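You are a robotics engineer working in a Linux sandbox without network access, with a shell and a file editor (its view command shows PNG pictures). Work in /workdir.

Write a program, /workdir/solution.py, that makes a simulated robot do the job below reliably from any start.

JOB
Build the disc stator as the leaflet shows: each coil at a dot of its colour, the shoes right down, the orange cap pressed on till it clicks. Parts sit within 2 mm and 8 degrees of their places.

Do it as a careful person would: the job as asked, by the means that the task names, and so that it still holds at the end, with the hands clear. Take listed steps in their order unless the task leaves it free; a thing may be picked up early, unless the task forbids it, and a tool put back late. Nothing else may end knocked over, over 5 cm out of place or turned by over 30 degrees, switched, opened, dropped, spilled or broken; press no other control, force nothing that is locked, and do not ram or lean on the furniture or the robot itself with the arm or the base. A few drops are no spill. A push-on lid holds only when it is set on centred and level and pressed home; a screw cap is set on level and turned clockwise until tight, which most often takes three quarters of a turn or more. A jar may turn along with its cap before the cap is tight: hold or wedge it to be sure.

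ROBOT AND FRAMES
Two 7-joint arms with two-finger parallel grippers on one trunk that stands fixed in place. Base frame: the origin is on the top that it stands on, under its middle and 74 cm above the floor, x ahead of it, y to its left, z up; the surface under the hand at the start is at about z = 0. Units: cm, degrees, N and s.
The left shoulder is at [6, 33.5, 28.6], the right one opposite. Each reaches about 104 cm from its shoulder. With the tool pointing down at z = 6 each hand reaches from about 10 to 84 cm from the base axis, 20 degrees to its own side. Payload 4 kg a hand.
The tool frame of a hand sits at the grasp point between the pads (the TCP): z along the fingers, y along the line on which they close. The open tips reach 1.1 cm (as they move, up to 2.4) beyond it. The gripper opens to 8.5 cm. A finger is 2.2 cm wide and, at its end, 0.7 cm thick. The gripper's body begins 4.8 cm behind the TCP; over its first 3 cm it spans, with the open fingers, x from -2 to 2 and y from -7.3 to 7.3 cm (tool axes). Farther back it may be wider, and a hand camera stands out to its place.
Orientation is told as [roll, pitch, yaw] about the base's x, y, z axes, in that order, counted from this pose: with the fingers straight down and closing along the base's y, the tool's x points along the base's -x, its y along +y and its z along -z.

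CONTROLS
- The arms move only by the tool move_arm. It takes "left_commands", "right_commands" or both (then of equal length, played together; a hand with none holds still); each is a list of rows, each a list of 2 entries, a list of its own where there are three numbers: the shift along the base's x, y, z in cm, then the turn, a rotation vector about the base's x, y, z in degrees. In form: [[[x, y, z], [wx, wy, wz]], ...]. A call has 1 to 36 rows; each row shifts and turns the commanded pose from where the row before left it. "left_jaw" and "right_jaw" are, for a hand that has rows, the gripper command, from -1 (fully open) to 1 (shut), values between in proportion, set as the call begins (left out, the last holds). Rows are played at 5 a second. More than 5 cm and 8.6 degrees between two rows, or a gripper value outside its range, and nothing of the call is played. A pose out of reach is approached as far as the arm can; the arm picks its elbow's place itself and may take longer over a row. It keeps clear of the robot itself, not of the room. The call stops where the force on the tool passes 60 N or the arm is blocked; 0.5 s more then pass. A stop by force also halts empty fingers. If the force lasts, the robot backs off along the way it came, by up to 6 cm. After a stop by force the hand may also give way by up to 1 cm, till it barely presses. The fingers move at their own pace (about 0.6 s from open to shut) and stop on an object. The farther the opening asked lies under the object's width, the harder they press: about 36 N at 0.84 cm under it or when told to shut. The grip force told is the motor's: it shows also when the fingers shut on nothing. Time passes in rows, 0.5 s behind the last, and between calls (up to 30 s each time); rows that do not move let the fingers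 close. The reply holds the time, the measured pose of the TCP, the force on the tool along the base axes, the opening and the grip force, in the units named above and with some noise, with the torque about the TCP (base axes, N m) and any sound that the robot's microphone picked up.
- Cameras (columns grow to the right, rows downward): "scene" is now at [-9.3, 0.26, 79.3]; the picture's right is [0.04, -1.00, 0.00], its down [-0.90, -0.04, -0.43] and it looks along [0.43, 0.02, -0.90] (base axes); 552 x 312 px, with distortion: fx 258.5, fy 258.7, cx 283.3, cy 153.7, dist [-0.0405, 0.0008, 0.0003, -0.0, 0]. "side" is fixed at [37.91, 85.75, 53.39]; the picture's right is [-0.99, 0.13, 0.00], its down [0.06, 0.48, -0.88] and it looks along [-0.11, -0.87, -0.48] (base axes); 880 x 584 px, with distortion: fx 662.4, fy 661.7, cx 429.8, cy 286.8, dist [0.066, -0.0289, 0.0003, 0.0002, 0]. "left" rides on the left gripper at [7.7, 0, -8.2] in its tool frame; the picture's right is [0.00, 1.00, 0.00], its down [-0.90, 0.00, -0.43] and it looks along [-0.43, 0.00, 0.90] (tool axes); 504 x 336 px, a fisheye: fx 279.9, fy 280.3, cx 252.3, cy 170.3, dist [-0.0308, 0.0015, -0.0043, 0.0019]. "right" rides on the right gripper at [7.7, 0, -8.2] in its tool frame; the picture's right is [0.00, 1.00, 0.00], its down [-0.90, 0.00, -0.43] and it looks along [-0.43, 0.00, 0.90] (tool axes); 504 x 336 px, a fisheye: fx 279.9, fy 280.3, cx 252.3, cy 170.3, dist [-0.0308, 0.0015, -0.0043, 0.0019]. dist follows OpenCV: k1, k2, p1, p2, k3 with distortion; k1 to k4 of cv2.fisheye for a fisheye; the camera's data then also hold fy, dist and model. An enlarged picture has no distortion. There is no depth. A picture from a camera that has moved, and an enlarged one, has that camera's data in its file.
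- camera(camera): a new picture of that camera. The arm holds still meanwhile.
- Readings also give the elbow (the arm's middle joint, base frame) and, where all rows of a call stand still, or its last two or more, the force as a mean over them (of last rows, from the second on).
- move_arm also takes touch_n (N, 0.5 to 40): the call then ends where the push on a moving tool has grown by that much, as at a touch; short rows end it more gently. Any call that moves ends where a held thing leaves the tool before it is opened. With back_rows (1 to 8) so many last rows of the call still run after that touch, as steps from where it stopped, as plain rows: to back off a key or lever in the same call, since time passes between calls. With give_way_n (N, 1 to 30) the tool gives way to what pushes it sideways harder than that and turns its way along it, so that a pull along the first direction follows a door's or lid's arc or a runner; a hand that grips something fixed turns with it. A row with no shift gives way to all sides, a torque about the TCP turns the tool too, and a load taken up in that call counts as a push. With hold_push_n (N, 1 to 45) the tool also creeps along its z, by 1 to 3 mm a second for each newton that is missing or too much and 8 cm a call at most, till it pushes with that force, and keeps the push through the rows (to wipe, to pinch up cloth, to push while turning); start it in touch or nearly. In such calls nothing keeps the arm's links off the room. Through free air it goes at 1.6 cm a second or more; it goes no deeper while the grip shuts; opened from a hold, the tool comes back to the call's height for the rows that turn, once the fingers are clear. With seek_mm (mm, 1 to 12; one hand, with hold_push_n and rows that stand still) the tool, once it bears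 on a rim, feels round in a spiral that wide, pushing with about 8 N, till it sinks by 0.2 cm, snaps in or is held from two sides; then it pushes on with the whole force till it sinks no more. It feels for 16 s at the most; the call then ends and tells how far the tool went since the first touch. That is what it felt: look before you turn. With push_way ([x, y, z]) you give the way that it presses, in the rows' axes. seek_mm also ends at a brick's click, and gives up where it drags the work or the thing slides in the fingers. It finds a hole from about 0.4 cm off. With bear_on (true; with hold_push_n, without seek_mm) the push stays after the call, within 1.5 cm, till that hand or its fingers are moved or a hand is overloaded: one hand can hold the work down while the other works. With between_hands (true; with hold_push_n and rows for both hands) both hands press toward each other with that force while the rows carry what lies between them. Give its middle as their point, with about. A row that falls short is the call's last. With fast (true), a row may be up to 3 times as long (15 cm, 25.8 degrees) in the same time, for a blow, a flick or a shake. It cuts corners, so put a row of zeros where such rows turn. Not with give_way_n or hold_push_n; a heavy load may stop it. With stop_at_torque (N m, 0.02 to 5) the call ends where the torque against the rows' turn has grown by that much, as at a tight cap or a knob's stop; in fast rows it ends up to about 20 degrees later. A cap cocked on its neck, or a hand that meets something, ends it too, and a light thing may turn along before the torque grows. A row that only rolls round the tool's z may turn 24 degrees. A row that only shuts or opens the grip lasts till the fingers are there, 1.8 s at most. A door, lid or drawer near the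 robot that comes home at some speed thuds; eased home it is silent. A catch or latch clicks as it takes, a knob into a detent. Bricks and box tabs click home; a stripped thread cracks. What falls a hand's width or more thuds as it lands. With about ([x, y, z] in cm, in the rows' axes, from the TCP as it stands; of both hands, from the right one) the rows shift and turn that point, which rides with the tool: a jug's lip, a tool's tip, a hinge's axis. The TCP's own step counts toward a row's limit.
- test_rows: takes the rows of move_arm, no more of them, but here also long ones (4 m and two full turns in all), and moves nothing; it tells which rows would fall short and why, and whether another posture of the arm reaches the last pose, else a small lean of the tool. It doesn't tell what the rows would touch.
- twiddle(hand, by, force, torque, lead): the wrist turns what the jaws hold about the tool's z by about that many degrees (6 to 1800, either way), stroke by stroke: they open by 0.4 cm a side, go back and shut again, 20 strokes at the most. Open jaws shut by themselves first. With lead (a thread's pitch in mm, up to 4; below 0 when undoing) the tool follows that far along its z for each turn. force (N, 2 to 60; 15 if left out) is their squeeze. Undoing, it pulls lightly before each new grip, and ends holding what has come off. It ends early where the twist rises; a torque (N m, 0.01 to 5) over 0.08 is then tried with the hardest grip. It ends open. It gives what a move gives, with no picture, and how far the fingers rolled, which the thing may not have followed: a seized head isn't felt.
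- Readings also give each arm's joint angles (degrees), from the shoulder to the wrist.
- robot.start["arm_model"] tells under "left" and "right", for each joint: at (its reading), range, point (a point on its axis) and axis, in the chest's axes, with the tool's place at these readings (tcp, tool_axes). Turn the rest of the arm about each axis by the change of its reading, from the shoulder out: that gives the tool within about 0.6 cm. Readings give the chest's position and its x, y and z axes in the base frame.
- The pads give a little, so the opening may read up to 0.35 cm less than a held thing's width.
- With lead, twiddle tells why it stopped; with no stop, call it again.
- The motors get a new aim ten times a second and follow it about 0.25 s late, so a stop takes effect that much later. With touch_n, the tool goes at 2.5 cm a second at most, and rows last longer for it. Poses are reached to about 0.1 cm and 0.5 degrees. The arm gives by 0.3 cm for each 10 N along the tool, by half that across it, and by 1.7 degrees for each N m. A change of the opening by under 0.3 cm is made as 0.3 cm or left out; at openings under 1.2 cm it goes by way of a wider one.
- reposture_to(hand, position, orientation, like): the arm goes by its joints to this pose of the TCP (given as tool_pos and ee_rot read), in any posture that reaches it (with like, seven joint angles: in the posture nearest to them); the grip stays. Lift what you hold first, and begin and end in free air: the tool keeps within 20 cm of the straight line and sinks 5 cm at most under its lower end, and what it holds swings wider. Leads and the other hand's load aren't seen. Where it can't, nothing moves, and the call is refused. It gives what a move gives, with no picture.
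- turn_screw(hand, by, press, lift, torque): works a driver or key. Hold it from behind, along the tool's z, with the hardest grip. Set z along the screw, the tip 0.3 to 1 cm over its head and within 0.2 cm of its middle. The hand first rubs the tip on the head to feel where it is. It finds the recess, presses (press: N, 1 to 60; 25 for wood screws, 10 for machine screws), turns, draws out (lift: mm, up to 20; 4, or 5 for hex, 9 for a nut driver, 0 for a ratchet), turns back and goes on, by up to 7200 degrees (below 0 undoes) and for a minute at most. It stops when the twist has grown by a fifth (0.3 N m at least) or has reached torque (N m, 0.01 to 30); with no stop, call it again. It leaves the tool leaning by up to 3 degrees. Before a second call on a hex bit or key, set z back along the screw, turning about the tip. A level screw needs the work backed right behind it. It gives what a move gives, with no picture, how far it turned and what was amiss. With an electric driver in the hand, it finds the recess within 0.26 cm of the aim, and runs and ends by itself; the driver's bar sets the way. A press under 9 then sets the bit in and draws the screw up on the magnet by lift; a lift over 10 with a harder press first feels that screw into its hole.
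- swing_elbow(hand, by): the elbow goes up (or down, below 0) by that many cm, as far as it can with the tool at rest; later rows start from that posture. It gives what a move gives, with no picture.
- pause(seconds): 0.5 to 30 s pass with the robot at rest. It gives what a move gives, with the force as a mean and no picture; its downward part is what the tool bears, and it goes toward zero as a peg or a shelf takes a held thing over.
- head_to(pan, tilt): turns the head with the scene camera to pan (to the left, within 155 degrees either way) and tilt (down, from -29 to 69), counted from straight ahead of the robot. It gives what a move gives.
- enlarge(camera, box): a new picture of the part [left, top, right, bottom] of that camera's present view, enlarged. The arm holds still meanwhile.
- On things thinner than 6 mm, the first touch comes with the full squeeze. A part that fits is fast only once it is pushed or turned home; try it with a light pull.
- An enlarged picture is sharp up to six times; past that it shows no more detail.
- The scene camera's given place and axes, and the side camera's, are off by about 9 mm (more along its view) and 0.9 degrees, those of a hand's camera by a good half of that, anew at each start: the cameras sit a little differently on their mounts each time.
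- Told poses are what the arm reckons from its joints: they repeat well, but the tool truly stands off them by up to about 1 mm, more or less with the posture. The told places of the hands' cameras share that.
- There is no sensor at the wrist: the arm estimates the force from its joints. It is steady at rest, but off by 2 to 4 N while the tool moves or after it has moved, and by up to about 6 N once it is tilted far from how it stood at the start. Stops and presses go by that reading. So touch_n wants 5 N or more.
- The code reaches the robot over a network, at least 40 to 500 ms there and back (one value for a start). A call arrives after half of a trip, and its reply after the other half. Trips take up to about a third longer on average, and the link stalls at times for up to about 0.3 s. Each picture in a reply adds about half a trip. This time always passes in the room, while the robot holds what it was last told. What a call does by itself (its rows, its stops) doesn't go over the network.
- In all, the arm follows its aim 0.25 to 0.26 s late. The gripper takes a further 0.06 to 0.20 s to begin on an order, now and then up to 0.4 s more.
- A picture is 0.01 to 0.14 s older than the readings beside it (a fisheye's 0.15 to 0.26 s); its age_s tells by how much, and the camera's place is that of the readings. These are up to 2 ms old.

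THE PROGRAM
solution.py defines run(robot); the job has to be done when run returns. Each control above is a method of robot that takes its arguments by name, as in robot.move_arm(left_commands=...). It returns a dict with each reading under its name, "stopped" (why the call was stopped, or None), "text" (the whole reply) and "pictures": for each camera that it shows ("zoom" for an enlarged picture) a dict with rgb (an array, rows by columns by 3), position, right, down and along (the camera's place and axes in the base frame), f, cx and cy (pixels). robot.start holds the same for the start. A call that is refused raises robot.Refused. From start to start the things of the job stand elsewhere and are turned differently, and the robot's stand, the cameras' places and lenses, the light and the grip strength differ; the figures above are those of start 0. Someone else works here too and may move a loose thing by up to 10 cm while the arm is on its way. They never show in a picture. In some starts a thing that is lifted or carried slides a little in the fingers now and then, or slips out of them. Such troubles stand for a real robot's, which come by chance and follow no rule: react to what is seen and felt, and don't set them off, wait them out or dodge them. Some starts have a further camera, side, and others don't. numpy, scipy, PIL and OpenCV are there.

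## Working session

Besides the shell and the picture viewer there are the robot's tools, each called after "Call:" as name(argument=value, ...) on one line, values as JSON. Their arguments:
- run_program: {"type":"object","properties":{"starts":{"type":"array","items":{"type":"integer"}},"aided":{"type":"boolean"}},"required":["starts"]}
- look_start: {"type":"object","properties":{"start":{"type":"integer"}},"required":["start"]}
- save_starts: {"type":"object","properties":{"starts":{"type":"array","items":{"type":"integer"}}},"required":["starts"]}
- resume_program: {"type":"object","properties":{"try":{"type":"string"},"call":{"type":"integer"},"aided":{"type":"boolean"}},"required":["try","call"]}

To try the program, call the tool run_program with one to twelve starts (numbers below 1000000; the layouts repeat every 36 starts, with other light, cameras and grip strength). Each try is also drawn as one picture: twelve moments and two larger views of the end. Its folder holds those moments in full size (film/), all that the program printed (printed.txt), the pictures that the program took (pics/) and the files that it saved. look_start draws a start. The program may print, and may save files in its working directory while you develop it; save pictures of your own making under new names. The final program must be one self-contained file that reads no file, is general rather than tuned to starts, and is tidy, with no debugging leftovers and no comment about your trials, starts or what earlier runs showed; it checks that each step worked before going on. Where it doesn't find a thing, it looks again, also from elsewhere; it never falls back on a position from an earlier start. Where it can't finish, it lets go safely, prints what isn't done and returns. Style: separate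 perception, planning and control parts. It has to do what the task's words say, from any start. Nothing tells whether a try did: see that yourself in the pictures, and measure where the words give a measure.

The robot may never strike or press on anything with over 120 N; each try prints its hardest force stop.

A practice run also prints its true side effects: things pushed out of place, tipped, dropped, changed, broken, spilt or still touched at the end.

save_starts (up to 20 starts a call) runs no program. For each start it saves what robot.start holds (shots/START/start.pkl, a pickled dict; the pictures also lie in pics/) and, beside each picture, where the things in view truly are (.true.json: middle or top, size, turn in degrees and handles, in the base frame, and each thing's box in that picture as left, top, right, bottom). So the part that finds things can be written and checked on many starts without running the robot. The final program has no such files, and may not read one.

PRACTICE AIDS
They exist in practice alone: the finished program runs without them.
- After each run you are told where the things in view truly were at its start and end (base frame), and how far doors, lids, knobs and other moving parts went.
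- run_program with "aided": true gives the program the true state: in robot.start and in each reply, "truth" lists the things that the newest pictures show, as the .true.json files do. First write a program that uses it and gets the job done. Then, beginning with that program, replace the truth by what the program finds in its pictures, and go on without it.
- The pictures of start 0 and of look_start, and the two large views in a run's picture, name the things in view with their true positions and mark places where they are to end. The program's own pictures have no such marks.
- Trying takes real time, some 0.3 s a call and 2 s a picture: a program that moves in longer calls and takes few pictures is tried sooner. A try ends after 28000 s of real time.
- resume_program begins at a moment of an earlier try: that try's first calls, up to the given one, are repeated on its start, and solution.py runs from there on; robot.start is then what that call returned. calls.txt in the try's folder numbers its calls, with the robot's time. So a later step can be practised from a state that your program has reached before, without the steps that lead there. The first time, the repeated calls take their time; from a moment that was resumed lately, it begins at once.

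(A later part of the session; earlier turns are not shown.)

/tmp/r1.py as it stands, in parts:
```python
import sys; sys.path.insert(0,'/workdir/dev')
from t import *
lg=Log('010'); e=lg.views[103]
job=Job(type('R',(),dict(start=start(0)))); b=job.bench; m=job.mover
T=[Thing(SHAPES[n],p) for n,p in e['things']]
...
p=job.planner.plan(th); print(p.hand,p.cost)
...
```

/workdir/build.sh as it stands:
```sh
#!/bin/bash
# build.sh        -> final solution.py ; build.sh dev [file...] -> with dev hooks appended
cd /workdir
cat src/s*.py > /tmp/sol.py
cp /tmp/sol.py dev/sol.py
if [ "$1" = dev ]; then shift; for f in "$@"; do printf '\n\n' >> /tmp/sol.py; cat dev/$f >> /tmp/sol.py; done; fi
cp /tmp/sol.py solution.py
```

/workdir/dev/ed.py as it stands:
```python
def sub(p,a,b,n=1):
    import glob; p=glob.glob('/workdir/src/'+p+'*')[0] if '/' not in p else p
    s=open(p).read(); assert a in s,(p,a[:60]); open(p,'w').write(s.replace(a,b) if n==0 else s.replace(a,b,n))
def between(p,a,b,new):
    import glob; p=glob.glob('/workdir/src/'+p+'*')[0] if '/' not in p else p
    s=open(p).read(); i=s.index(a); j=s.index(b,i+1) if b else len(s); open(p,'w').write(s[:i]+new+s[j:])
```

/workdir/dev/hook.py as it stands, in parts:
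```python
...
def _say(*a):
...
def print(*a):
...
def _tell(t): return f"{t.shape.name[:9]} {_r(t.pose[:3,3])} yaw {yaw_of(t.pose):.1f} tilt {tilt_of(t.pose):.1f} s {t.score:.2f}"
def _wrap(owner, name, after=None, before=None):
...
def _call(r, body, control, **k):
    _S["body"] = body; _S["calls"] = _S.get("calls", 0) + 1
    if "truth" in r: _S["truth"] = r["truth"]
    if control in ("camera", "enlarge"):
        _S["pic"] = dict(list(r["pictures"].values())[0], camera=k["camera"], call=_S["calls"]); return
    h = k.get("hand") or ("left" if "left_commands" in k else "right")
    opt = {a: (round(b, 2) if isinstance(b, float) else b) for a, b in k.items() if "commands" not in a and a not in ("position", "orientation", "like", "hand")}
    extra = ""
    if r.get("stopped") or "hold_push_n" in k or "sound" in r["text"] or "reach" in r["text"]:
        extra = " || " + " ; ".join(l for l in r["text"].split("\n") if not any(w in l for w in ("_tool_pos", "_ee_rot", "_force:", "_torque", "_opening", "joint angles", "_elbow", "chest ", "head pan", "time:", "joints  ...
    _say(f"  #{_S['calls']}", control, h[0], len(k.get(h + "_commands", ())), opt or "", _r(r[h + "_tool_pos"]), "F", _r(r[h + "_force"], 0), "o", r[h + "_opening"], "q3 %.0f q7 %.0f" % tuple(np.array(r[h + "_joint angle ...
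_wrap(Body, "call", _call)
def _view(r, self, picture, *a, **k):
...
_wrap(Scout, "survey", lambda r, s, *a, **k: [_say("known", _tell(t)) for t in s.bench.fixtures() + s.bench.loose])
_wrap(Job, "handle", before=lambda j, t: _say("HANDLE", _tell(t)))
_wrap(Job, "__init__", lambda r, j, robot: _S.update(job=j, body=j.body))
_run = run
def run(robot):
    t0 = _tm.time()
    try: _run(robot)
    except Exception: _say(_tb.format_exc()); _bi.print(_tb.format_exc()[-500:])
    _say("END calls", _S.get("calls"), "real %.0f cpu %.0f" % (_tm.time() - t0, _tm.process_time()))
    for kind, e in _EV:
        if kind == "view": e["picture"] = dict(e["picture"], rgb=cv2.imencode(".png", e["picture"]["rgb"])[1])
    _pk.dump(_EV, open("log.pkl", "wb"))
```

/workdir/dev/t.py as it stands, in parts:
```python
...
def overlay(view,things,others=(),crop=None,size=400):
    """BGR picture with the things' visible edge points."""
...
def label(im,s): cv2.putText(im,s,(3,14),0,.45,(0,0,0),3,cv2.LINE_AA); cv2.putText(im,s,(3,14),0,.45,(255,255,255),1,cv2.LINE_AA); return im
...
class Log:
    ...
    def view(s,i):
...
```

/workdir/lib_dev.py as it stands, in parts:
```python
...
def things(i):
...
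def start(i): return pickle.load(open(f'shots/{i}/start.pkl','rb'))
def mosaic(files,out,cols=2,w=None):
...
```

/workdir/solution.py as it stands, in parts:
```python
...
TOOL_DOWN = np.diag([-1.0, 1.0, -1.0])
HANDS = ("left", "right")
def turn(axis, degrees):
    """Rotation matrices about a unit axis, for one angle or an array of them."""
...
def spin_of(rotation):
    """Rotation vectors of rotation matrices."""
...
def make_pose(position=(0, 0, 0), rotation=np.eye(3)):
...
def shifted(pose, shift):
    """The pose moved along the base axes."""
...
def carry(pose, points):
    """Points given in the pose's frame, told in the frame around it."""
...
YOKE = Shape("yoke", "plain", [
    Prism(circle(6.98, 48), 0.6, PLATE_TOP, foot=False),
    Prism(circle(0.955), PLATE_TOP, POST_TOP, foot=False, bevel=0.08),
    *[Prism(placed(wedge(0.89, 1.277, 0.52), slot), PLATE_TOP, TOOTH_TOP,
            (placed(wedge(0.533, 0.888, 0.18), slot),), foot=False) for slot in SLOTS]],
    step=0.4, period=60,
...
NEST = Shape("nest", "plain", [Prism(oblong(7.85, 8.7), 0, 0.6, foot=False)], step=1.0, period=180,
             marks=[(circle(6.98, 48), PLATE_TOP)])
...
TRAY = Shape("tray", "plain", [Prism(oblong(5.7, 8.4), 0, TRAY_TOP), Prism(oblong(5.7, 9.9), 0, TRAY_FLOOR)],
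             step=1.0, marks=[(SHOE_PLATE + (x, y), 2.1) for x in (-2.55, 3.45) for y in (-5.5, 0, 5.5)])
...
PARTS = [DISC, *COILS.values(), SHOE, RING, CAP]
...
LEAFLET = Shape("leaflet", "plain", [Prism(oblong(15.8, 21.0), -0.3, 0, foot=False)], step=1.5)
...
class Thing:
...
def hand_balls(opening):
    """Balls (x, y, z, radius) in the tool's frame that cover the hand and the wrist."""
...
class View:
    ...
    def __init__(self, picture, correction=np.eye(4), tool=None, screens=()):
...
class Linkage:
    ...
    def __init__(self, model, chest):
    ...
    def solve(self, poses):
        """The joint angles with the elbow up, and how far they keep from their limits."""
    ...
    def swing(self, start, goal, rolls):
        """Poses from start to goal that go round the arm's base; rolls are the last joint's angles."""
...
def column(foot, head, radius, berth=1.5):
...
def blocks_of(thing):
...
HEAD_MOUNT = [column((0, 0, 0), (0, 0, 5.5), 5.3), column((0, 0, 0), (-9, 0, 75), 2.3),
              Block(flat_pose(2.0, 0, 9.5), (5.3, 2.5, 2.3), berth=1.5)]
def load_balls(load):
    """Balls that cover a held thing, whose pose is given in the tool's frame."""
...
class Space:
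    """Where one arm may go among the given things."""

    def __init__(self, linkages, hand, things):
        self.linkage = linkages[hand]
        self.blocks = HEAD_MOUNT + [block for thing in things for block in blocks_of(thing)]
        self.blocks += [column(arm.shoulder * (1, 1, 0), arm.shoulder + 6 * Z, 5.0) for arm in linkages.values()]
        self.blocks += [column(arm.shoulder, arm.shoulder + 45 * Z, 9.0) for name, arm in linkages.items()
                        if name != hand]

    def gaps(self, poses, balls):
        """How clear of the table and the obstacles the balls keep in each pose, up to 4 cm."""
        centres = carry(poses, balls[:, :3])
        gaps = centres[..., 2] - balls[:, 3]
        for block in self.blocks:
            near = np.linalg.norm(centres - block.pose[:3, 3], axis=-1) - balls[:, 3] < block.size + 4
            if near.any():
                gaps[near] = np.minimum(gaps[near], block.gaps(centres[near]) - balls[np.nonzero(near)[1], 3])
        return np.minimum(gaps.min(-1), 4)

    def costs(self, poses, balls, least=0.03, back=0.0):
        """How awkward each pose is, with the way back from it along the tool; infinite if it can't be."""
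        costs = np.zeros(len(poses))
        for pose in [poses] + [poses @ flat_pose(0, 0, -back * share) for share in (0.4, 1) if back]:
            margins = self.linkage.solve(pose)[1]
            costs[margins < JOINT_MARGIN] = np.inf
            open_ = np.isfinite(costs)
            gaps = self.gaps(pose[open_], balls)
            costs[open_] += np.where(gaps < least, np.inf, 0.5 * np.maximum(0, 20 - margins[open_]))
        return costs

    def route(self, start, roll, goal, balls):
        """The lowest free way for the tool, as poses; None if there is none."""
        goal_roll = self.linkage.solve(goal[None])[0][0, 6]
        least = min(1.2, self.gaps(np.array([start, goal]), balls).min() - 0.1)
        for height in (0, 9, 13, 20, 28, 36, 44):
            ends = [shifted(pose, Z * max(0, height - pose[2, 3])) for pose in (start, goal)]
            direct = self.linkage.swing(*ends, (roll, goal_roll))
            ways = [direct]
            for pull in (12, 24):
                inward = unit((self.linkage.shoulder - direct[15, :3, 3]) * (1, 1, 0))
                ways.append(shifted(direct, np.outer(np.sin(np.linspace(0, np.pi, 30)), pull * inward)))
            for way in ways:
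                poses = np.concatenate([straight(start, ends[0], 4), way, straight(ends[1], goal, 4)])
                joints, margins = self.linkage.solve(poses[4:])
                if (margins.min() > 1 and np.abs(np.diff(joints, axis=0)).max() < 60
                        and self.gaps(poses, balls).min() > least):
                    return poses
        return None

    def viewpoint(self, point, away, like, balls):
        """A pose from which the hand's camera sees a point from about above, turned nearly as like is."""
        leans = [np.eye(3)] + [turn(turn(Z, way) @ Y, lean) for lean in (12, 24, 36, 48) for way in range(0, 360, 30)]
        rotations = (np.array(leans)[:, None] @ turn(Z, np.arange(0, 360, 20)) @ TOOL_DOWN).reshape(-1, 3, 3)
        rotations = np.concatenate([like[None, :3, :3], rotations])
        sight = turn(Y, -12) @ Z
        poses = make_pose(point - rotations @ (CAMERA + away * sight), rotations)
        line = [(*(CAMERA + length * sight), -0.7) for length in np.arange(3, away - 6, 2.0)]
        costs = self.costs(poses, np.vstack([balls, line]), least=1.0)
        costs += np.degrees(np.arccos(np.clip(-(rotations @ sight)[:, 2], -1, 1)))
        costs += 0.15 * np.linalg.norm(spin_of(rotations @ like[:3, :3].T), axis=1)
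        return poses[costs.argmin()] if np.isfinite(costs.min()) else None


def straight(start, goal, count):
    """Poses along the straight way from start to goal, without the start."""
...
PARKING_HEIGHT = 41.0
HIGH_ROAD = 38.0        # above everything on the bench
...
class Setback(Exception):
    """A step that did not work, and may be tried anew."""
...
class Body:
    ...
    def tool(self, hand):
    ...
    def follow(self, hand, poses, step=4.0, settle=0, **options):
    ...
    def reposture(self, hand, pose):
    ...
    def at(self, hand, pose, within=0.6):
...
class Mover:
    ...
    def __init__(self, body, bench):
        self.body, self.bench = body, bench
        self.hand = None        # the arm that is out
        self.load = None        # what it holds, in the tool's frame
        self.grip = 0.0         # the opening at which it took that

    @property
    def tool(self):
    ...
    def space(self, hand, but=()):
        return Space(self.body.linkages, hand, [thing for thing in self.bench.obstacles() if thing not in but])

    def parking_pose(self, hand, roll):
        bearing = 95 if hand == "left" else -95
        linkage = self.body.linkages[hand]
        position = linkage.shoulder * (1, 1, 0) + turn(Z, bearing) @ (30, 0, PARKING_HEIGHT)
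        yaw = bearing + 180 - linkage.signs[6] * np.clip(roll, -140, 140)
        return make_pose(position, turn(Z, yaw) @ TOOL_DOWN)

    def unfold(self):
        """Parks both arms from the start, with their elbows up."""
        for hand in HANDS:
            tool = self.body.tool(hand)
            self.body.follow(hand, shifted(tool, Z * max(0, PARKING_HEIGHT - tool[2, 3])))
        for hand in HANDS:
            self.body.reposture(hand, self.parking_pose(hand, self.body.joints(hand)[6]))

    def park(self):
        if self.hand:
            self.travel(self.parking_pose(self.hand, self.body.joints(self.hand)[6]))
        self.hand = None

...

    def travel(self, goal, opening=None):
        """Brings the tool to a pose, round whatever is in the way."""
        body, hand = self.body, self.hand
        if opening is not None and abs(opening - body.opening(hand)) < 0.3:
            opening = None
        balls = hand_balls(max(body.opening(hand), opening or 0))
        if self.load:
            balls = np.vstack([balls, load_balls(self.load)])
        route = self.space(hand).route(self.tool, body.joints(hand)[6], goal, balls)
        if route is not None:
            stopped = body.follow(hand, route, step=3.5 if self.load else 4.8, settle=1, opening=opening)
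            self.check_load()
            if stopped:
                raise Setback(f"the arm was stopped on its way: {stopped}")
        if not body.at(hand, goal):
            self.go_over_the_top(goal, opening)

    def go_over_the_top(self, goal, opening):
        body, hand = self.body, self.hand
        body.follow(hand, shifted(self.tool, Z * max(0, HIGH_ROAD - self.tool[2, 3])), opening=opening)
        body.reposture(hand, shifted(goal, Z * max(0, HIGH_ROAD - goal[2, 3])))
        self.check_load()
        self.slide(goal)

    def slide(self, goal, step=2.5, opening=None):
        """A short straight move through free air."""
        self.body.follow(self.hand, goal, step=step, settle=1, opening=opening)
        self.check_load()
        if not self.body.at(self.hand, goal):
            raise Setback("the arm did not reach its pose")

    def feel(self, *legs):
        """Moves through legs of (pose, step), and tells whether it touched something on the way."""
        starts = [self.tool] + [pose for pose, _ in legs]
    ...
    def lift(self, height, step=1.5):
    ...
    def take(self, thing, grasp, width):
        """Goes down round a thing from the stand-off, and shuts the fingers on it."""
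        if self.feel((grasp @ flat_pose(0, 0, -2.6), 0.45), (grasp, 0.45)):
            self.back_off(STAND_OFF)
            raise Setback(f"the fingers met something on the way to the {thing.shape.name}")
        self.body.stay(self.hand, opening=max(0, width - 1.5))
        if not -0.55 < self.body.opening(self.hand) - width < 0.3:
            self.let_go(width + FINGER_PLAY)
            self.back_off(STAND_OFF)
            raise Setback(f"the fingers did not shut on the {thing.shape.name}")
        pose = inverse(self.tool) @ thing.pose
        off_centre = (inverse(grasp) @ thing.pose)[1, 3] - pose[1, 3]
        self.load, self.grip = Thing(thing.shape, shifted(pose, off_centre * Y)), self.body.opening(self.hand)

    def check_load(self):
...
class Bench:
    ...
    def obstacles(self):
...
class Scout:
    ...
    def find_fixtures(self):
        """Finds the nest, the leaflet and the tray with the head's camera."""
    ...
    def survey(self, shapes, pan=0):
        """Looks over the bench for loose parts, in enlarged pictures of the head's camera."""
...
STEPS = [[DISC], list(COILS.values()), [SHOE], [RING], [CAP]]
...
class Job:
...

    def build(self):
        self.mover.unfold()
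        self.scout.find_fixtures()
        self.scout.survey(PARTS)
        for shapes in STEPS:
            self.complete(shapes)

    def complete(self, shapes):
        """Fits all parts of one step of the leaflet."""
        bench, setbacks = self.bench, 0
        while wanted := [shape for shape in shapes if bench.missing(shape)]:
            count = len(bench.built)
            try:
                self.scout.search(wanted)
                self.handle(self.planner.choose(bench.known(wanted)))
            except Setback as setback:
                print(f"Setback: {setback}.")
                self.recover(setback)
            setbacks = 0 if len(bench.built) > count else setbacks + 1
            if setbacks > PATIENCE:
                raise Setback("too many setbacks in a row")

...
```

View /tmp/a.png

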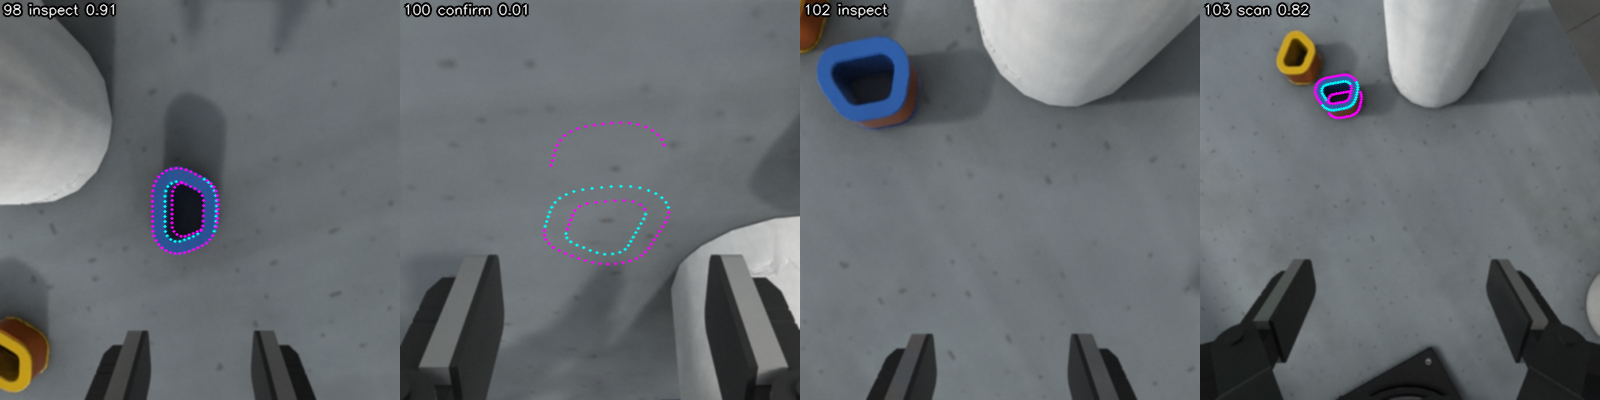

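```bash
cd /workdir && cat > /tmp/e.py <<'E'
import sys; sys.path.insert(0,'/workdir/dev')
from ed import *
between('s4','    def route(self','    def viewpoint','''    def route(self, start, roll, goal, balls):
        """A short free way for the tool, as poses; None if there is none."""
        goal_roll = self.linkage.solve(goal[None])[0][0, 6]
        at_ends = self.gaps(np.array([start, goal]), balls).min()
        arch = np.minimum(1, 1.6 * np.sin(np.linspace(0, np.pi, 30)))
        bulges = [np.zeros(3)] + [size * turn(Z, way) @ X for size in (5, 12, 22) for way in range(0, 360, 45)]
        heights = [0] + [z for z in (9, 13, 20, 28, 36, 44) if z > min(start[2, 3], goal[2, 3])]
        detours = sorted(itertools.product(heights, bulges), key=lambda way: way[0] + 2.5 * np.linalg.norm(way[1]))
        for least, (height, bulge) in itertools.product((1.2, 0.3), detours):
            ends = [shifted(pose, Z * max(0, height - pose[2, 3])) for pose in (start, goal)]
            way = shifted(self.linkage.swing(*ends, (roll, goal_roll)), np.outer(arch, bulge))
            poses = np.concatenate([straight(start, ends[0], 4), way, straight(ends[1], goal, 4)])
            if self.gaps(poses, balls).min() > min(least, at_ends - 0.1):
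                joints, margins = self.linkage.solve(poses[4:])
                if margins[3:].min() > 0 and np.abs(np.diff(joints, axis=0)).max() < 60:
                    return poses
        return None

''')
sub('s4','''    def __init__(self, linkages, hand, things):
        self.linkage = linkages[hand]
''','''    def __init__(self, linkages, hand, things, shunned=()):
        self.linkage, self.shunned = linkages[hand], shunned
''')
sub('s4','''        costs = np.zeros(len(poses))
        for pose in [poses]''','''        costs = np.zeros(len(poses))
        for failed in self.shunned:
            near = np.linalg.norm(poses[:, :3, 3] - failed[:3, 3], axis=1) < 7
            costs += near * (10 + 40 * (np.linalg.norm(spin_of(poses[:, :3, :3] @ failed[:3, :3].T), axis=1) < 25))
        for pose in [poses]''')
sub('s4','''0.5 * np.maximum(0, 20 - margins[open_]))
''','''0.5 * np.maximum(0, 20 - margins[open_]))
            costs[open_] += 2 * np.maximum(0, 3 - self.gaps(pose[open_], balls, self.trunk))
''')
between('s4','        self.blocks = HEAD_MOUNT','        gaps = centres[..., 2]','''        self.trunk = HEAD_MOUNT + [column(arm.shoulder * (1, 1, 0), arm.shoulder + 6 * Z, 5.0)
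                                   for arm in linkages.values()]
        self.trunk += [column(arm.shoulder, arm.shoulder + 45 * Z, 9.0) for name, arm in linkages.items()
                       if name != hand]
        self.blocks = self.trunk + [block for thing in things for block in blocks_of(thing)]

    def gaps(self, poses, balls, blocks=None):
        """How clear the balls keep in each pose, up to 4 cm: of the given blocks, or of the table and all."""
        centres = carry(poses, balls[:, :3])
''')
sub('s4','''        gaps = centres[..., 2] - balls[:, 3]
        for block in self.blocks:''','''        gaps = centres[..., 2] - balls[:, 3] + (4 if blocks else 0)
        for block in blocks or self.blocks:''')
sub('s5','''        self.grip = 0.0         # the opening at which it took that
''','''        self.grip = 0.0         # the opening at which it took that
        self.shunned = {hand: [] for hand in HANDS}     # poses that did not work out
''')
sub('s5','''        return Space(self.body.linkages, hand, [thing for thing in self.bench.obstacles() if thing not in but])
''','''        things = [thing for thing in self.bench.obstacles() if thing not in but]
        return Space(self.body.linkages, hand, things, self.shunned[hand])

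    def give_up(self, pose, why):
        self.shunned[self.hand].append(pose)
        raise Setback(why)
''')
between('s5','    def travel(self','    def slide','''    def travel(self, goal, opening=None):
        """Brings the tool to a pose, round whatever is in the way; if need be by way of a fresh posture."""
        if opening is not None and abs(opening - self.body.opening(self.hand)) < 0.3:
            opening = None
        if not self.drive(goal, opening):
            if not self.drive(self.high_over(self.tool)):
                self.lift(max(0, HIGH_ROAD - self.tool[2, 3]), 4.0)
            self.body.reposture(self.hand, self.high_over(goal))
            self.check_load()
            if not self.drive(goal, opening):
                self.give_up(goal, "the arm did not reach its pose")

    def high_over(self, pose):
        """An easy pose high up, toward a given one."""
        linkage = self.body.linkages[self.hand]
        out = (pose[:3, 3] - linkage.shoulder) * (1, 1, 0)
        bearing = np.clip(np.degrees(np.arctan2(out[1], out[0])), *((-60, 95) if self.hand == "left" else (-95, 60)))
        return self.poised(self.hand, bearing, 38, linkage.solve(pose[None])[0][0, 6])

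    def drive(self, goal, opening=None):
        """Follows a free way to a pose, and tells whether it got there."""
        body, hand = self.body, self.hand
        balls = hand_balls(max(body.opening(hand), opening or 0))
        if self.load:
            balls = np.vstack([balls, load_balls(self.load)])
        route = self.space(hand).route(self.tool, body.joints(hand)[6], goal, balls)
        if route is None:
            return False
        body.follow(hand, route, step=3.5 if self.load else 4.8, settle=1, opening=opening)
        self.check_load()
        return body.at(hand, goal)

''')
between('s5','    def parking_pose','    def unfold','''    def poised(self, hand, bearing, radius, roll):
        """A pose high above the bench, with the fingers down and the last joint near an angle."""
        linkage = self.body.linkages[hand]
        position = linkage.shoulder * (1, 1, 0) + turn(Z, bearing) @ (radius, 0, PARKING_HEIGHT)
        yaw = bearing + 180 - linkage.signs[6] * np.clip(roll, -140, 140)
        return make_pose(position, turn(Z, yaw) @ TOOL_DOWN)

    def parking_pose(self, hand):
        return self.poised(hand, 95 if hand == "left" else -95, 30, self.body.joints(hand)[6])

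''')
sub('s5','self.parking_pose(hand, self.body.joints(hand)[6])','self.parking_pose(hand)')
sub('s5','self.parking_pose(self.hand, self.body.joints(self.hand)[6])','self.parking_pose(self.hand)')
sub('s5','''            raise Setback("the arm did not reach its pose")

    def feel''','''            self.give_up(goal, "the arm did not reach its pose")

    def feel''')
sub('s5','raise Setback(f"the fingers met','self.give_up(grasp, f"the fingers met')
sub('/workdir/dev/hook.py','''_S["body"] = body; _S["calls"] = _S.get("calls", 0) + 1
''','''_S["body"] = body
''')
sub('/workdir/dev/hook.py','_wrap(Body, "call", _call)','_wrap(Body, "call", _call, lambda *a, **k: _S.update(calls=_S.get("calls", 0) + 1))')
sub('/workdir/dev/hook.py','''_wrap(Job, "handle", before=lambda j, t: _say("HANDLE", _tell(t)))
''','''def _dump(j):
    b = j.bench; f = lambda t: t and (t.shape.name, t.pose.tolist(), float(t.score), t.doubt)
    return dict(fix=[f(t) for t in (b.nest, b.yoke, b.leaflet, b.tray)], loose=[f(t) for t in b.loose], built=[f(t) for t in b.built], dots=b.dots,
                vacated=[v.tolist() for v in b.vacated], mounts={h: m.tolist() for h, m in j.body.mounts.items()}, hand=j.mover.hand, calls=_S["calls"],
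                pics={h: (t.tolist(), {k: (v.shape if k == "rgb" else np.asarray(v).tolist()) for k, v in p.items()}) for h, (t, p) in j.body.hand_pictures.items()},
                model=_S["model"])
def _handle(j, t):
    _say("HANDLE", _tell(t), "after call", _S["calls"]); _bi.print(repr(_dump(j)), file=open("states.txt", "a"))
_wrap(Job, "handle", before=_handle)
def _restore(robot, s):
    shapes = {x.name: x for x in (*PARTS, YOKE, NEST, TRAY, LEAFLET)}; g = lambda t: t and Thing(shapes[t[0]], np.array(t[1]), t[2], t[3])
    pics = {h: dict(p, rgb=np.zeros(p["rgb"], "u1")) for h, (t, p) in s["pics"].items()}
    first = robot.pause(seconds=0.5); robot.start.update(first); robot.start["arm_model"] = s["model"]; robot.start["pictures"] = pics
    j = Job(robot); b = j.bench; _S["calls"] = s["calls"] + 1
    j.body.hand_pictures = {h: (np.array(t), pics[h]) for h, (t, p) in s["pics"].items()}
    b.nest, b.yoke, b.leaflet, b.tray = map(g, s["fix"]); b.loose = list(map(g, s["loose"])); b.built = list(map(g, s["built"])); b.dots = s["dots"]
    b.vacated = [np.array(v) for v in s["vacated"]]; j.body.mounts = {h: np.array(m) for h, m in s["mounts"].items()}; j.mover.hand = s["hand"]
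    j.prepare = lambda: None
    return j
''')
sub('/workdir/dev/hook.py','_S.update(job=j, body=j.body))','_S.update(job=j, body=j.body, model={h: {k: np.asarray(v).tolist() for k, v in robot.start["arm_model"][h].items()} for h in HANDS}))')
sub('/workdir/dev/hook.py','    try: _run(robot)\n','    try: _restore(robot, _STATE).carry_out() if "_STATE" in globals() else _run(robot)\n')
between('s8','    def build(self):','    def complete','''    def carry_out(self):
        try:
            self.prepare()
            for shapes in STEPS:
                self.complete(shapes)
        except Setback as setback:
            print("Not done:", setback)
        self.mover.park()

    def prepare(self):
        self.mover.unfold()
        self.scout.find_fixtures()
        self.scout.survey(PARTS)

''')
between('s8','def run(robot)',None,'''def run(robot):
    Job(robot).carry_out()
''')
E
python /tmp/e.py && cat > dev/resume.sh <<'E'
#!/bin/bash
# resume.sh RUNPREFIX CALL [extra hook files]: builds solution.py that restores the state saved after that call
cd /workdir; d=$(ls -d runs/$1* | tail -1); c=$2; shift; shift
echo "_STATE = $(grep "'calls': $c," $d/states.txt | tail -1)" > dev/_state.py
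./build.sh dev hook.py _state.py "$@"; echo $d $c $(wc -c < dev/_state.py)
E
chmod +x dev/resume.sh; python /tmp/r1.py | tail -12; ./build.sh dev hook.py; head -30 runs/010_start0/calls.txt | cut -c1-150
```

```text
left 43.10274017709605
[[ -0.46  -0.87  -0.2   18.11]
 [ -0.79   0.5   -0.35 -18.41]
 [  0.41  -0.01  -0.91  15.8 ]
 [  0.     0.     0.     1.  ]]
[[ -0.75  -0.64  -0.18  20.93]
 [ -0.63   0.77  -0.1  -30.97]
 [  0.2    0.04  -0.98  10.16]
 [  0.     0.     0.     1.  ]] ((array([[ 71.25,  56.08,   0.  ,  55.66, -12.86,  66.42,  73.72]]), array([40.66])), array([2.69, 1.09]))
False
[2.69 2.41 2.15 1.91 1.7  1.52 1.36 1.23 1.13 1.07 1.04 1.04 1.07 1.12 1.21 1.32 1.45 1.59 1.76 1.79 1.61 1.46 1.33 1.23 1.15 1.09 1.05 1.04 1.05 1.09]
1 1.4 s move_arm
2 3.0 s move_arm
3 8.2 s reposture_to
4 13.2 s reposture_to
5 14.9 s head_to
6 15.3 s camera
7 22.0 s head_to
8 22.4 s camera
9 23.4 s enlarge
10 26.6 s enlarge
11 29.6 s enlarge
12 32.8 s enlarge
13 35.5 s enlarge
14 38.3 s enlarge
15 41.2 s enlarge
16 44.2 s enlarge
17 47.6 s enlarge
18 55.9 s move_arm
19 56.4 s enlarge
20 59.7 s move_arm
21 60.2 s enlarge
22 65.0 s move_arm
23 65.5 s enlarge
24 68.9 s move_arm
25 69.5 s enlarge
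26 77.4 s move_arm
27 77.9 s enlarge
28 80.9 s move_arm
29 81.5 s enlarge
30 85.3 s move_arm
```

Call:
run_program(starts=[0], aided=true)

```text
start 0: the program ran to its end; ended at 453 s after 180 calls; force stops 0; side effects: none; picture: runs/011_start0/film.png
truly, at the start (base frame, cm): insulating disc middle [40.0, 18.5, 0.7], turned -73.0 degrees; red coil middle [12.6, -6.0, 1.1], turned 61.0 degrees; pole shoe middle [30.6, 35.0, 1.3], turned 0.0 degrees; yellow coil middle [29.8, -26.8, 1.1], turned 172.0 degrees; pole shoe middle [30.6, 29.5, 1.3], turned 0.0 degrees; blue coil middle [13.6, -26.5, 1.1], turned -112.0 degrees; pole shoe middle [30.6, 24.0, 1.3], turned 0.0 degrees; red coil middle [39.2, -27.4, 1.1], turned -29.0 degrees; pole shoe middle [15.7, 40.3, 0.9], turned -122.0 degrees; yellow coil middle [17.9, -39.6, 1.1], turned -53.0 degrees; pole shoe middle [24.6, 29.5, 1.3], turned 0.0 degrees; blue coil middle [40.2, -16.6, 1.1], turned 161.0 degrees; pole shoe middle [24.6, 24.0, 1.3], turned 0.0 degrees; connection ring middle [42.9, 0.4, 0.7], turned -12.0 degrees; lock cap middle [50.4, -30.0, 0.8], turned -129.0 degrees; leaflet middle [59.3, 5.1, 13.3], turned -91.0 degrees
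truly, at the end (base frame, cm): insulating disc middle [29.2, 2.1, 2.1], turned -90.0 degrees; red coil middle [29.2, -2.2, 2.8], turned -90.0 degrees; pole shoe middle [30.6, 35.0, 1.3], turned 0.0 degrees; yellow coil middle [32.9, 0.0, 2.8], turned -29.0 degrees; pole shoe middle [30.6, 29.5, 1.3], turned 0.0 degrees; blue coil middle [23.3, -22.8, 1.6], turned 70.0 degrees; pole shoe middle [30.6, 24.0, 1.3], turned 0.0 degrees; red coil middle [29.2, 6.3, 2.8], turned 90.0 degrees; pole shoe middle [15.7, 40.3, 0.9], turned -122.0 degrees; yellow coil middle [17.9, -39.6, 1.1], turned -53.0 degrees; pole shoe middle [24.6, 29.5, 1.3], turned 0.0 degrees; blue coil middle [25.6, -0.1, 2.8], turned -150.0 degrees; pole shoe middle [24.6, 24.0, 1.3], turned 0.0 degrees; connection ring middle [42.9, 0.4, 0.7], turned -12.0 degrees; lock cap middle [50.4, -30.0, 0.8], turned -129.0 degrees
242 Setback: the red coil slipped out of the fingers.
269 Setback: the blue coil slipped out of the fingers.
308 Setback: no way was found to take the blue coil.
313 Setback: no way was found to take the blue coil.
339 Setback: the blue coil does not lie as it seemed to.
350 Setback: the blue coil does not lie as it seemed to.
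364 Setback: the blue coil does not lie as it seemed to.
370 Setback: no way was found to take the blue coil.
375 Setback: no way was found to take the blue coil.
379 Setback: no way was found to take the blue coil.
384 Setback: no way was found to take the blue coil.
388 Setback: no way was found to take the blue coil.
392 Setback: no way was found to take the blue coil.
397 Setback: no way was found to take the blue coil.
416 Setback: the blue coil does not lie as it seemed to.
425 Setback: the blue coil does not lie as it seemed to.
446 Setback: no way was found to take the blue coil.
446 Not done: too many setbacks in a row
```

```bash
cd /workdir && grep -n "HANDLE red coil \[12" runs/011_start0/log.txt; awk '$1>225 && $1<345' runs/011_start0/log.txt | cut -c1-260 | sed 's/np.float64//g'
```

```text
139: 224.2  279 HANDLE red coil [12.84, -5.48, 0.0] yaw 61.0 tilt 0.0 s 0.88 after call 95
 228.2  282   #96 move_arm l 7  [9.84, -10.55, 10.1] F [-1.0, 1.0, 1.0] o 3.81 q3 32 q7 -133 
 228.2  283 match 79 red coil [12.56, -6.01, 0.1] yaw 61.2 tilt 0.5 s 0.94 [((0.63), 90), ((0.44), 0), ((0.49), 86)]
 228.2  284 plan ('left', 'SHIFT', [36.0, -16.0, 0.0], 'lean 16', 'w 3.20 cost 22')
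 233.6  288   #98 move_arm l 13 {'left_jaw': -0.08} [13.68, -6.53, 6.86] F [-1.0, 1.0, -0.0] o 4.58 q3 -2 q7 -34 
 233.6  289 fit confirm [79, 81] red coil [12.56, -6.03, 0.09] yaw 61.4 tilt 1.2 s 0.78 moved [0.01, -0.01, -0.02] [-0.5, 0.5, 0.2]
 237.4  291   #100 move_arm l 10 {'touch_n': 7.0} [12.62, -5.99, 2.98] F [-2.0, 0.0, 0.0] o 4.58 q3 -3 q7 -33 
 239.1  293   #101 move_arm l 1 {'left_jaw': 0.6} [12.64, -5.99, 3.03] F [-2.0, -0.0, 0.0] o 3.25 q3 -3 q7 -33 
 240.4  294   #102 move_arm l 2  [12.61, -5.98, 5.52] F [-2.0, 0.0, -2.0] o 3.25 q3 -3 q7 -34 
 242.4  296   #103 move_arm l 9  [26.72, -12.81, 5.56] F [-1.0, -0.0, 0.0] o 1.68 q3 -6 q7 -3  || stopped in row 6 (left hand): the held thing left the tool; the commanded pose is now the measured one
 242.4  296 PRINT Setback: the red coil slipped out of the fingers.
 244.1  297   #104 move_arm l 3  [26.73, -12.83, 9.56] F [-2.0, 1.0, 0.0] o 1.68 q3 -7 q7 -3 
 244.1  297 HANDLE blue coil [13.42, -25.67, 0.0] yaw -113.0 tilt 0.0 s 0.82 after call 104
 244.1  298 plan ('left', 'SHIFT', [36.0, -16.0, 0.0], 'lean 24', 'w 4.15 cost 37')
 249.5  302   #105 move_arm l 18  [18.97, -26.97, 10.21] F [-1.0, 1.0, -1.0] o 1.68 q3 -43 q7 110 
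 249.5  303 match 83 blue coil [13.45, -26.55, 0.05] yaw -111.7 tilt 1.1 s 0.91 [((0.6), 88), ((0.59), 88), ((0.39), 1)]
 249.5  304 plan ('left', 'SHIFT', [36.0, -16.0, 0.0], 'lean 24', 'w 4.15 cost 39')
 259.0  310   #107 move_arm l 33 {'left_jaw': -0.31} [14.68, -25.04, 6.75] F [-1.0, 0.0, 0.0] o 5.6 q3 5 q7 -91 
 259.0  311 fit confirm [83, 85] blue coil [13.46, -26.56, 0.06] yaw -111.6 tilt 0.2 s 0.84 moved [-0.01, 0.01, 0.01] [-0.9, -0.7, 0.1]
 262.8  313   #109 move_arm l 10 {'touch_n': 7.0} [13.78, -26.42, 2.88] F [-2.0, 1.0, 0.0] o 5.6 q3 3 q7 -89 
 264.2  315   #110 move_arm l 1 {'left_jaw': 0.38} [13.74, -26.41, 2.88] F [-2.0, 1.0, 0.0] o 4.17 q3 3 q7 -89 
 265.6  316   #111 move_arm l 2  [13.74, -26.42, 5.39] F [-2.0, 0.0, -1.0] o 4.17 q3 5 q7 -92 
 269.4  321   #112 move_arm l 32  [22.45, -19.14, 5.44] F [-1.0, 1.0, 1.0] o 2.69 q3 -5 q7 -20  || stopped in row 15 (left hand): the held thing left the tool; the commanded pose is now the measured one
 269.4  321 PRINT Setback: the blue coil slipped out of the fingers.
 271.0  322   #113 move_arm l 3  [22.46, -19.13, 9.42] F [-1.0, 0.0, 1.0] o 2.69 q3 -5 q7 -20 
 272.7  323   #114 move_arm l 3 {'left_jaw': -1.0} [19.85, -14.6, 17.42] F [-2.0, 0.0, -1.0] o 8.5 q3 -4 q7 -21 
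 272.7  324 match 87 red coil [18.25, -9.01, 0.02] yaw 44.9 tilt 0.3 s 0.87 [((0.58), 88), ((0.53), 93), ((0.33), 88)]
 272.7  325 match 87 blue coil [24.03, -24.01, 1.91] yaw 70.2 tilt 90.9 s 0.74 [((0.23), 1), ((0.19), 88)]
 272.7  325 scan [23.0, -20.0, 0.0] ['red coil [18.25, -9.0, 0.0] yaw 44.9 tilt 0.0 s 0.87', 'blue coil [24.03, -24.01, 1.91] yaw 70.2 tilt 90.9 s 0.74']
 272.7  325 HANDLE red coil [18.25, -9.0, 0.0] yaw 44.9 tilt 0.0 s 0.87 after call 115
 272.7  325 plan ('left', 'seat', [29.2, -2.3, 1.7], 'lean 0', 'w 3.20 cost 3')
 276.1  327   #116 move_arm l 4  [13.64, -5.5, 10.09] F [-0.0, 2.0, 0.0] o 8.5 q3 19 q7 -47 
 276.1  329 match 90 red coil [18.3, -9.01, 0.11] yaw 44.8 tilt 0.2 s 0.95 [((0.47), 93), ((0.46), 88), ((0.46), 93)]
 276.1  329 plan ('left', 'seat', [29.2, -2.3, 1.7], 'lean 0', 'w 3.20 cost 3')
 279.0  330   #118 move_arm l 3 {'left_jaw': -0.08} [18.33, -9.03, 7.59] F [-1.0, 0.0, 0.0] o 4.65 q3 5 q7 -24 
 279.0  331 fit confirm [90, 92] red coil [18.3, -9.03, 0.22] yaw 44.9 tilt 0.7 s 0.84 moved [-0.0, -0.02, 0.1] [-0.3, -0.3, 0.1]
 282.8  334   #120 move_arm l 10 {'touch_n': 7.0} [18.21, -9.02, 3.65] F [-2.0, 0.0, 1.0] o 4.65 q3 4 q7 -23 
 284.2  335   #121 move_arm l 1 {'left_jaw': 0.6} [18.23, -9.05, 3.7] F [-2.0, 0.0, 1.0] o 3.29 q3 4 q7 -23 
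 285.7  337   #122 move_arm l 2  [18.25, -8.98, 6.16] F [-2.0, 1.0, -1.0] o 3.29 q3 5 q7 -24 
 290.5  343   #123 move_arm l 19  [29.26, -2.38, 9.18] F [-2.0, 0.0, 0.0] o 3.29 q3 -33 q7 97 
 290.5  345 refit 94 red coil [29.08, -2.39, 5.62] yaw -89.3 tilt 0.7 s 0.80 slid [0.14, -0.03, -0.14] [-0.4, 0.3, -0.4]
 290.5  345 fit measure_yoke [94] yoke [29.08, 1.9, 0.06] yaw 30.2 tilt 0.0 s 0.84 moved [-0.08, -0.03, 0.03] [-0.0, 0.0, 0.0]
 292.6  347   #125 move_arm l 2  [29.18, -2.2, 7.98] F [-2.0, 0.0, -1.0] o 3.29 q3 -32 q7 96 
 292.6  348 refit 97 red coil [29.04, -2.25, 4.47] yaw -89.2 tilt 0.2 s 0.80 slid [-0.01, -0.01, -0.05] [-0.3, 0.0, -0.5]
 292.6  348 fit measure_yoke [97] yoke [29.11, 1.93, 0.05] yaw 30.2 tilt 0.0 s 0.83 moved [0.02, 0.03, -0.01] [-0.0, 0.0, -0.1]
 298.5  368   #127 move_arm l 21 {'touch_n': 7.0} [29.27, -2.28, 5.31] F [-1.0, 1.0, 1.0] o 3.29 q3 -30 q7 94  || stopped in row 21 (left hand): TOUCH got
 298.5  368 PRINT GAP red coil True 0.1 entry 2.22
 300.4  381   #128 move_arm l 1 {'left_jaw': 0.1} [29.35, -2.27, 5.33] F [-2.0, -1.0, 1.0] o 3.88 q3 -30 q7 95 
 302.0  385   #129 move_arm l 3  [29.29, -2.2, 9.87] F [-1.0, 0.0, 0.0] o 3.88 q3 -34 q7 98 
 302.0  386 fit measure_yoke [100] yoke [29.12, 1.98, 0.04] yaw 30.3 tilt 0.1 s 0.86 moved [0.02, 0.05, -0.01] [0.0, 0.1, 0.1]
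 302.0  386 fit measure_seated [100] red coil [29.08, -2.25, 1.9] yaw -89.9 tilt 0.3 s 0.89 moved [-0.05, -0.03, 0.21] [-0.2, 0.2, -0.2]
 302.0  386 PRINT GAP seated (array([ 0.03, -0.06,  0.21]), array([-0.2, -0.2, -0.2]))
 302.0  386 HANDLE blue coil [24.03, -24.01, 1.91] yaw 70.2 tilt 90.9 s 0.74 after call 130
 302.0  387 plan ('left', 'SHIFT', [36.0, -16.0, 0.0], 'lean 56', 'w 3.70 cost 53')
 308.4  391   #131 move_arm l 17  [20.05, -18.69, 10.93] F [-1.0, 1.0, -1.0] o 3.88 q3 3 q7 -19 
 308.4  392 match 103 blue coil [24.09, -23.56, 1.78] yaw 68.8 tilt 87.2 s 0.79 [((0.5), 90), ((0.61), 92), ((0.22), 0)]
 308.4  393 plan None
 308.4  393 PRINT Setback: no way was found to take the blue coil.
 308.4  393 HANDLE blue coil [24.09, -23.56, 1.78] yaw 68.8 tilt 87.2 s 0.79 after call 132
 308.4  394 plan None
 313.0  397   #133 move_arm l 2  [20.18, -18.1, 10.93] F [-0.0, -0.0, -0.0] o 3.88 q3 3 q7 -19 
 313.0  399 match 105 blue coil [22.3, -22.65, 1.84] yaw 68.6 tilt 87.4 s 0.71 [((0.82), 87), ((0.81), 92), ((0.23), 0)]
 313.0  400 plan None
 313.0  400 PRINT Setback: no way was found to take the blue coil.
 313.0  400 HANDLE blue coil [22.3, -22.65, 1.84] yaw 68.6 tilt 87.4 s 0.71 after call 134
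 313.0  400 plan None
 317.3  403   #135 move_arm l 2  [18.39, -17.15, 10.89] F [-1.0, 0.0, 2.0] o 3.88 q3 3 q7 -20 
 317.3  404 match 107 blue coil [24.33, -23.96, 1.95] yaw 71.0 tilt 93.6 s 0.65 [((0.55), 86), ((0.46), 87), ((0.16), 0)]
 317.3  405 plan ('left', 'SHIFT', [36.0, -16.0, 0.0], 'lean 40', 'w 3.70 cost 59')
 324.5  410   #137 move_arm l 20 {'left_jaw': -0.2} [19.55, -22.22, 6.65] F [-2.0, 1.0, 0.0] o 5.08 q3 1 q7 51 
 324.5  411 fit confirm [107, 109] blue coil [24.41, -23.76, 1.83] yaw 70.9 tilt 93.7 s 0.30 moved [0.08, 0.2, -0.12] [-1.3, 0.4, -0.1]
 324.5  411 fit confirm [107, 109] blue coil [22.65, -22.18, 1.72] yaw -111.6 tilt 86.4 s 0.31 moved [-0.06, -0.19, -0.11] [2.0, -0.7, 0.1]
 324.5  412 plan ('right', 'SHIFT', [40.0, 18.0, 0.0], 'lean 32', 'w 3.65 cost 53')
 334.6  419   #139 move_arm l 34  [3.37, 62.94, 41.04] F [0.0, 3.0, 0.0] o 5.08 q3 58 q7 45 
 339.4  422   #140 move_arm r 19 {'right_jaw': -0.19} [26.62, -23.71, 6.92] F [-0.0, -0.0, 3.0] o 5.08 q3 7 q7 -7 
 339.4  423 fit confirm [107, 112] blue coil [24.25, -24.16, 2.04] yaw 70.9 tilt 93.6 s 0.09 moved [-0.08, -0.2, 0.09] [-0.2, 0.1, -0.1]
 339.4  424 fit confirm [107, 112] blue coil [22.65, -22.14, 2.09] yaw -111.8 tilt 86.4 s 0.25 moved [-0.07, -0.15, 0.27] [-1.0, 0.4, -0.1]
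 339.4  424 PRINT Setback: the blue coil does not lie as it seemed to.
 339.4  424 HANDLE blue coil [22.65, -22.18, 1.72] yaw -111.6 tilt 86.4 s 0.31 after call 141
 339.4  425 plan ('right', 'SHIFT', [40.0, 18.0, 0.0], 'lean 32', 'w 3.65 cost 53')
 344.7  428   #142 move_arm r 10  [20.85, -17.48, 10.86] F [-1.0, -1.0, -0.0] o 5.08 q3 62 q7 -98 
 344.7  429 match 115 blue coil [22.29, -21.74, 1.88] yaw -110.5 tilt 89.8 s 0.66 [((0.63), 91), ((0.4), 90), ((0.15), 0)]
 344.7  431 plan ('right', 'SHIFT', [40.0, 18.0, 0.0], 'lean 32', 'w 3.71 cost 56')
```

```bash
cd /workdir && cat > /tmp/r1.py <<'E'
import sys; sys.path.insert(0,'/workdir/dev')
from t import *
lg=Log('011')
ims=[]
for i in (103,105,109,112,115,92):
    v=lg.view(i); c=np.array([23.3,-22.8,1.6]) if i!=92 else np.array([18.3,-9,1.1])
    ims.append(label(overlay(v,[],crop=(c,3.6),size=420),str(i)))
mosaic(ims,'/tmp/a.png',3)
print([t for t in lg.views[103]['truth'] if 'blue' in t['name']])
E
python /tmp/r1.py
```

```text
[{'name': 'blue coil', 'centre': [23.3, -22.8, 1.6], 'size': [3.3, 4.1, 2.2], 'yaw': 70.0, 'tilt': 90, 'foot_top_z': [0.0, 3.3]}, {'name': 'blue coil', 'centre': [25.6, -0.1, 2.8], 'size': [3.3, 4.1, 2.2], 'yaw': -150.0, 'tilt': 0, 'foot_top_z': [1.7, 3.9]}]
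```

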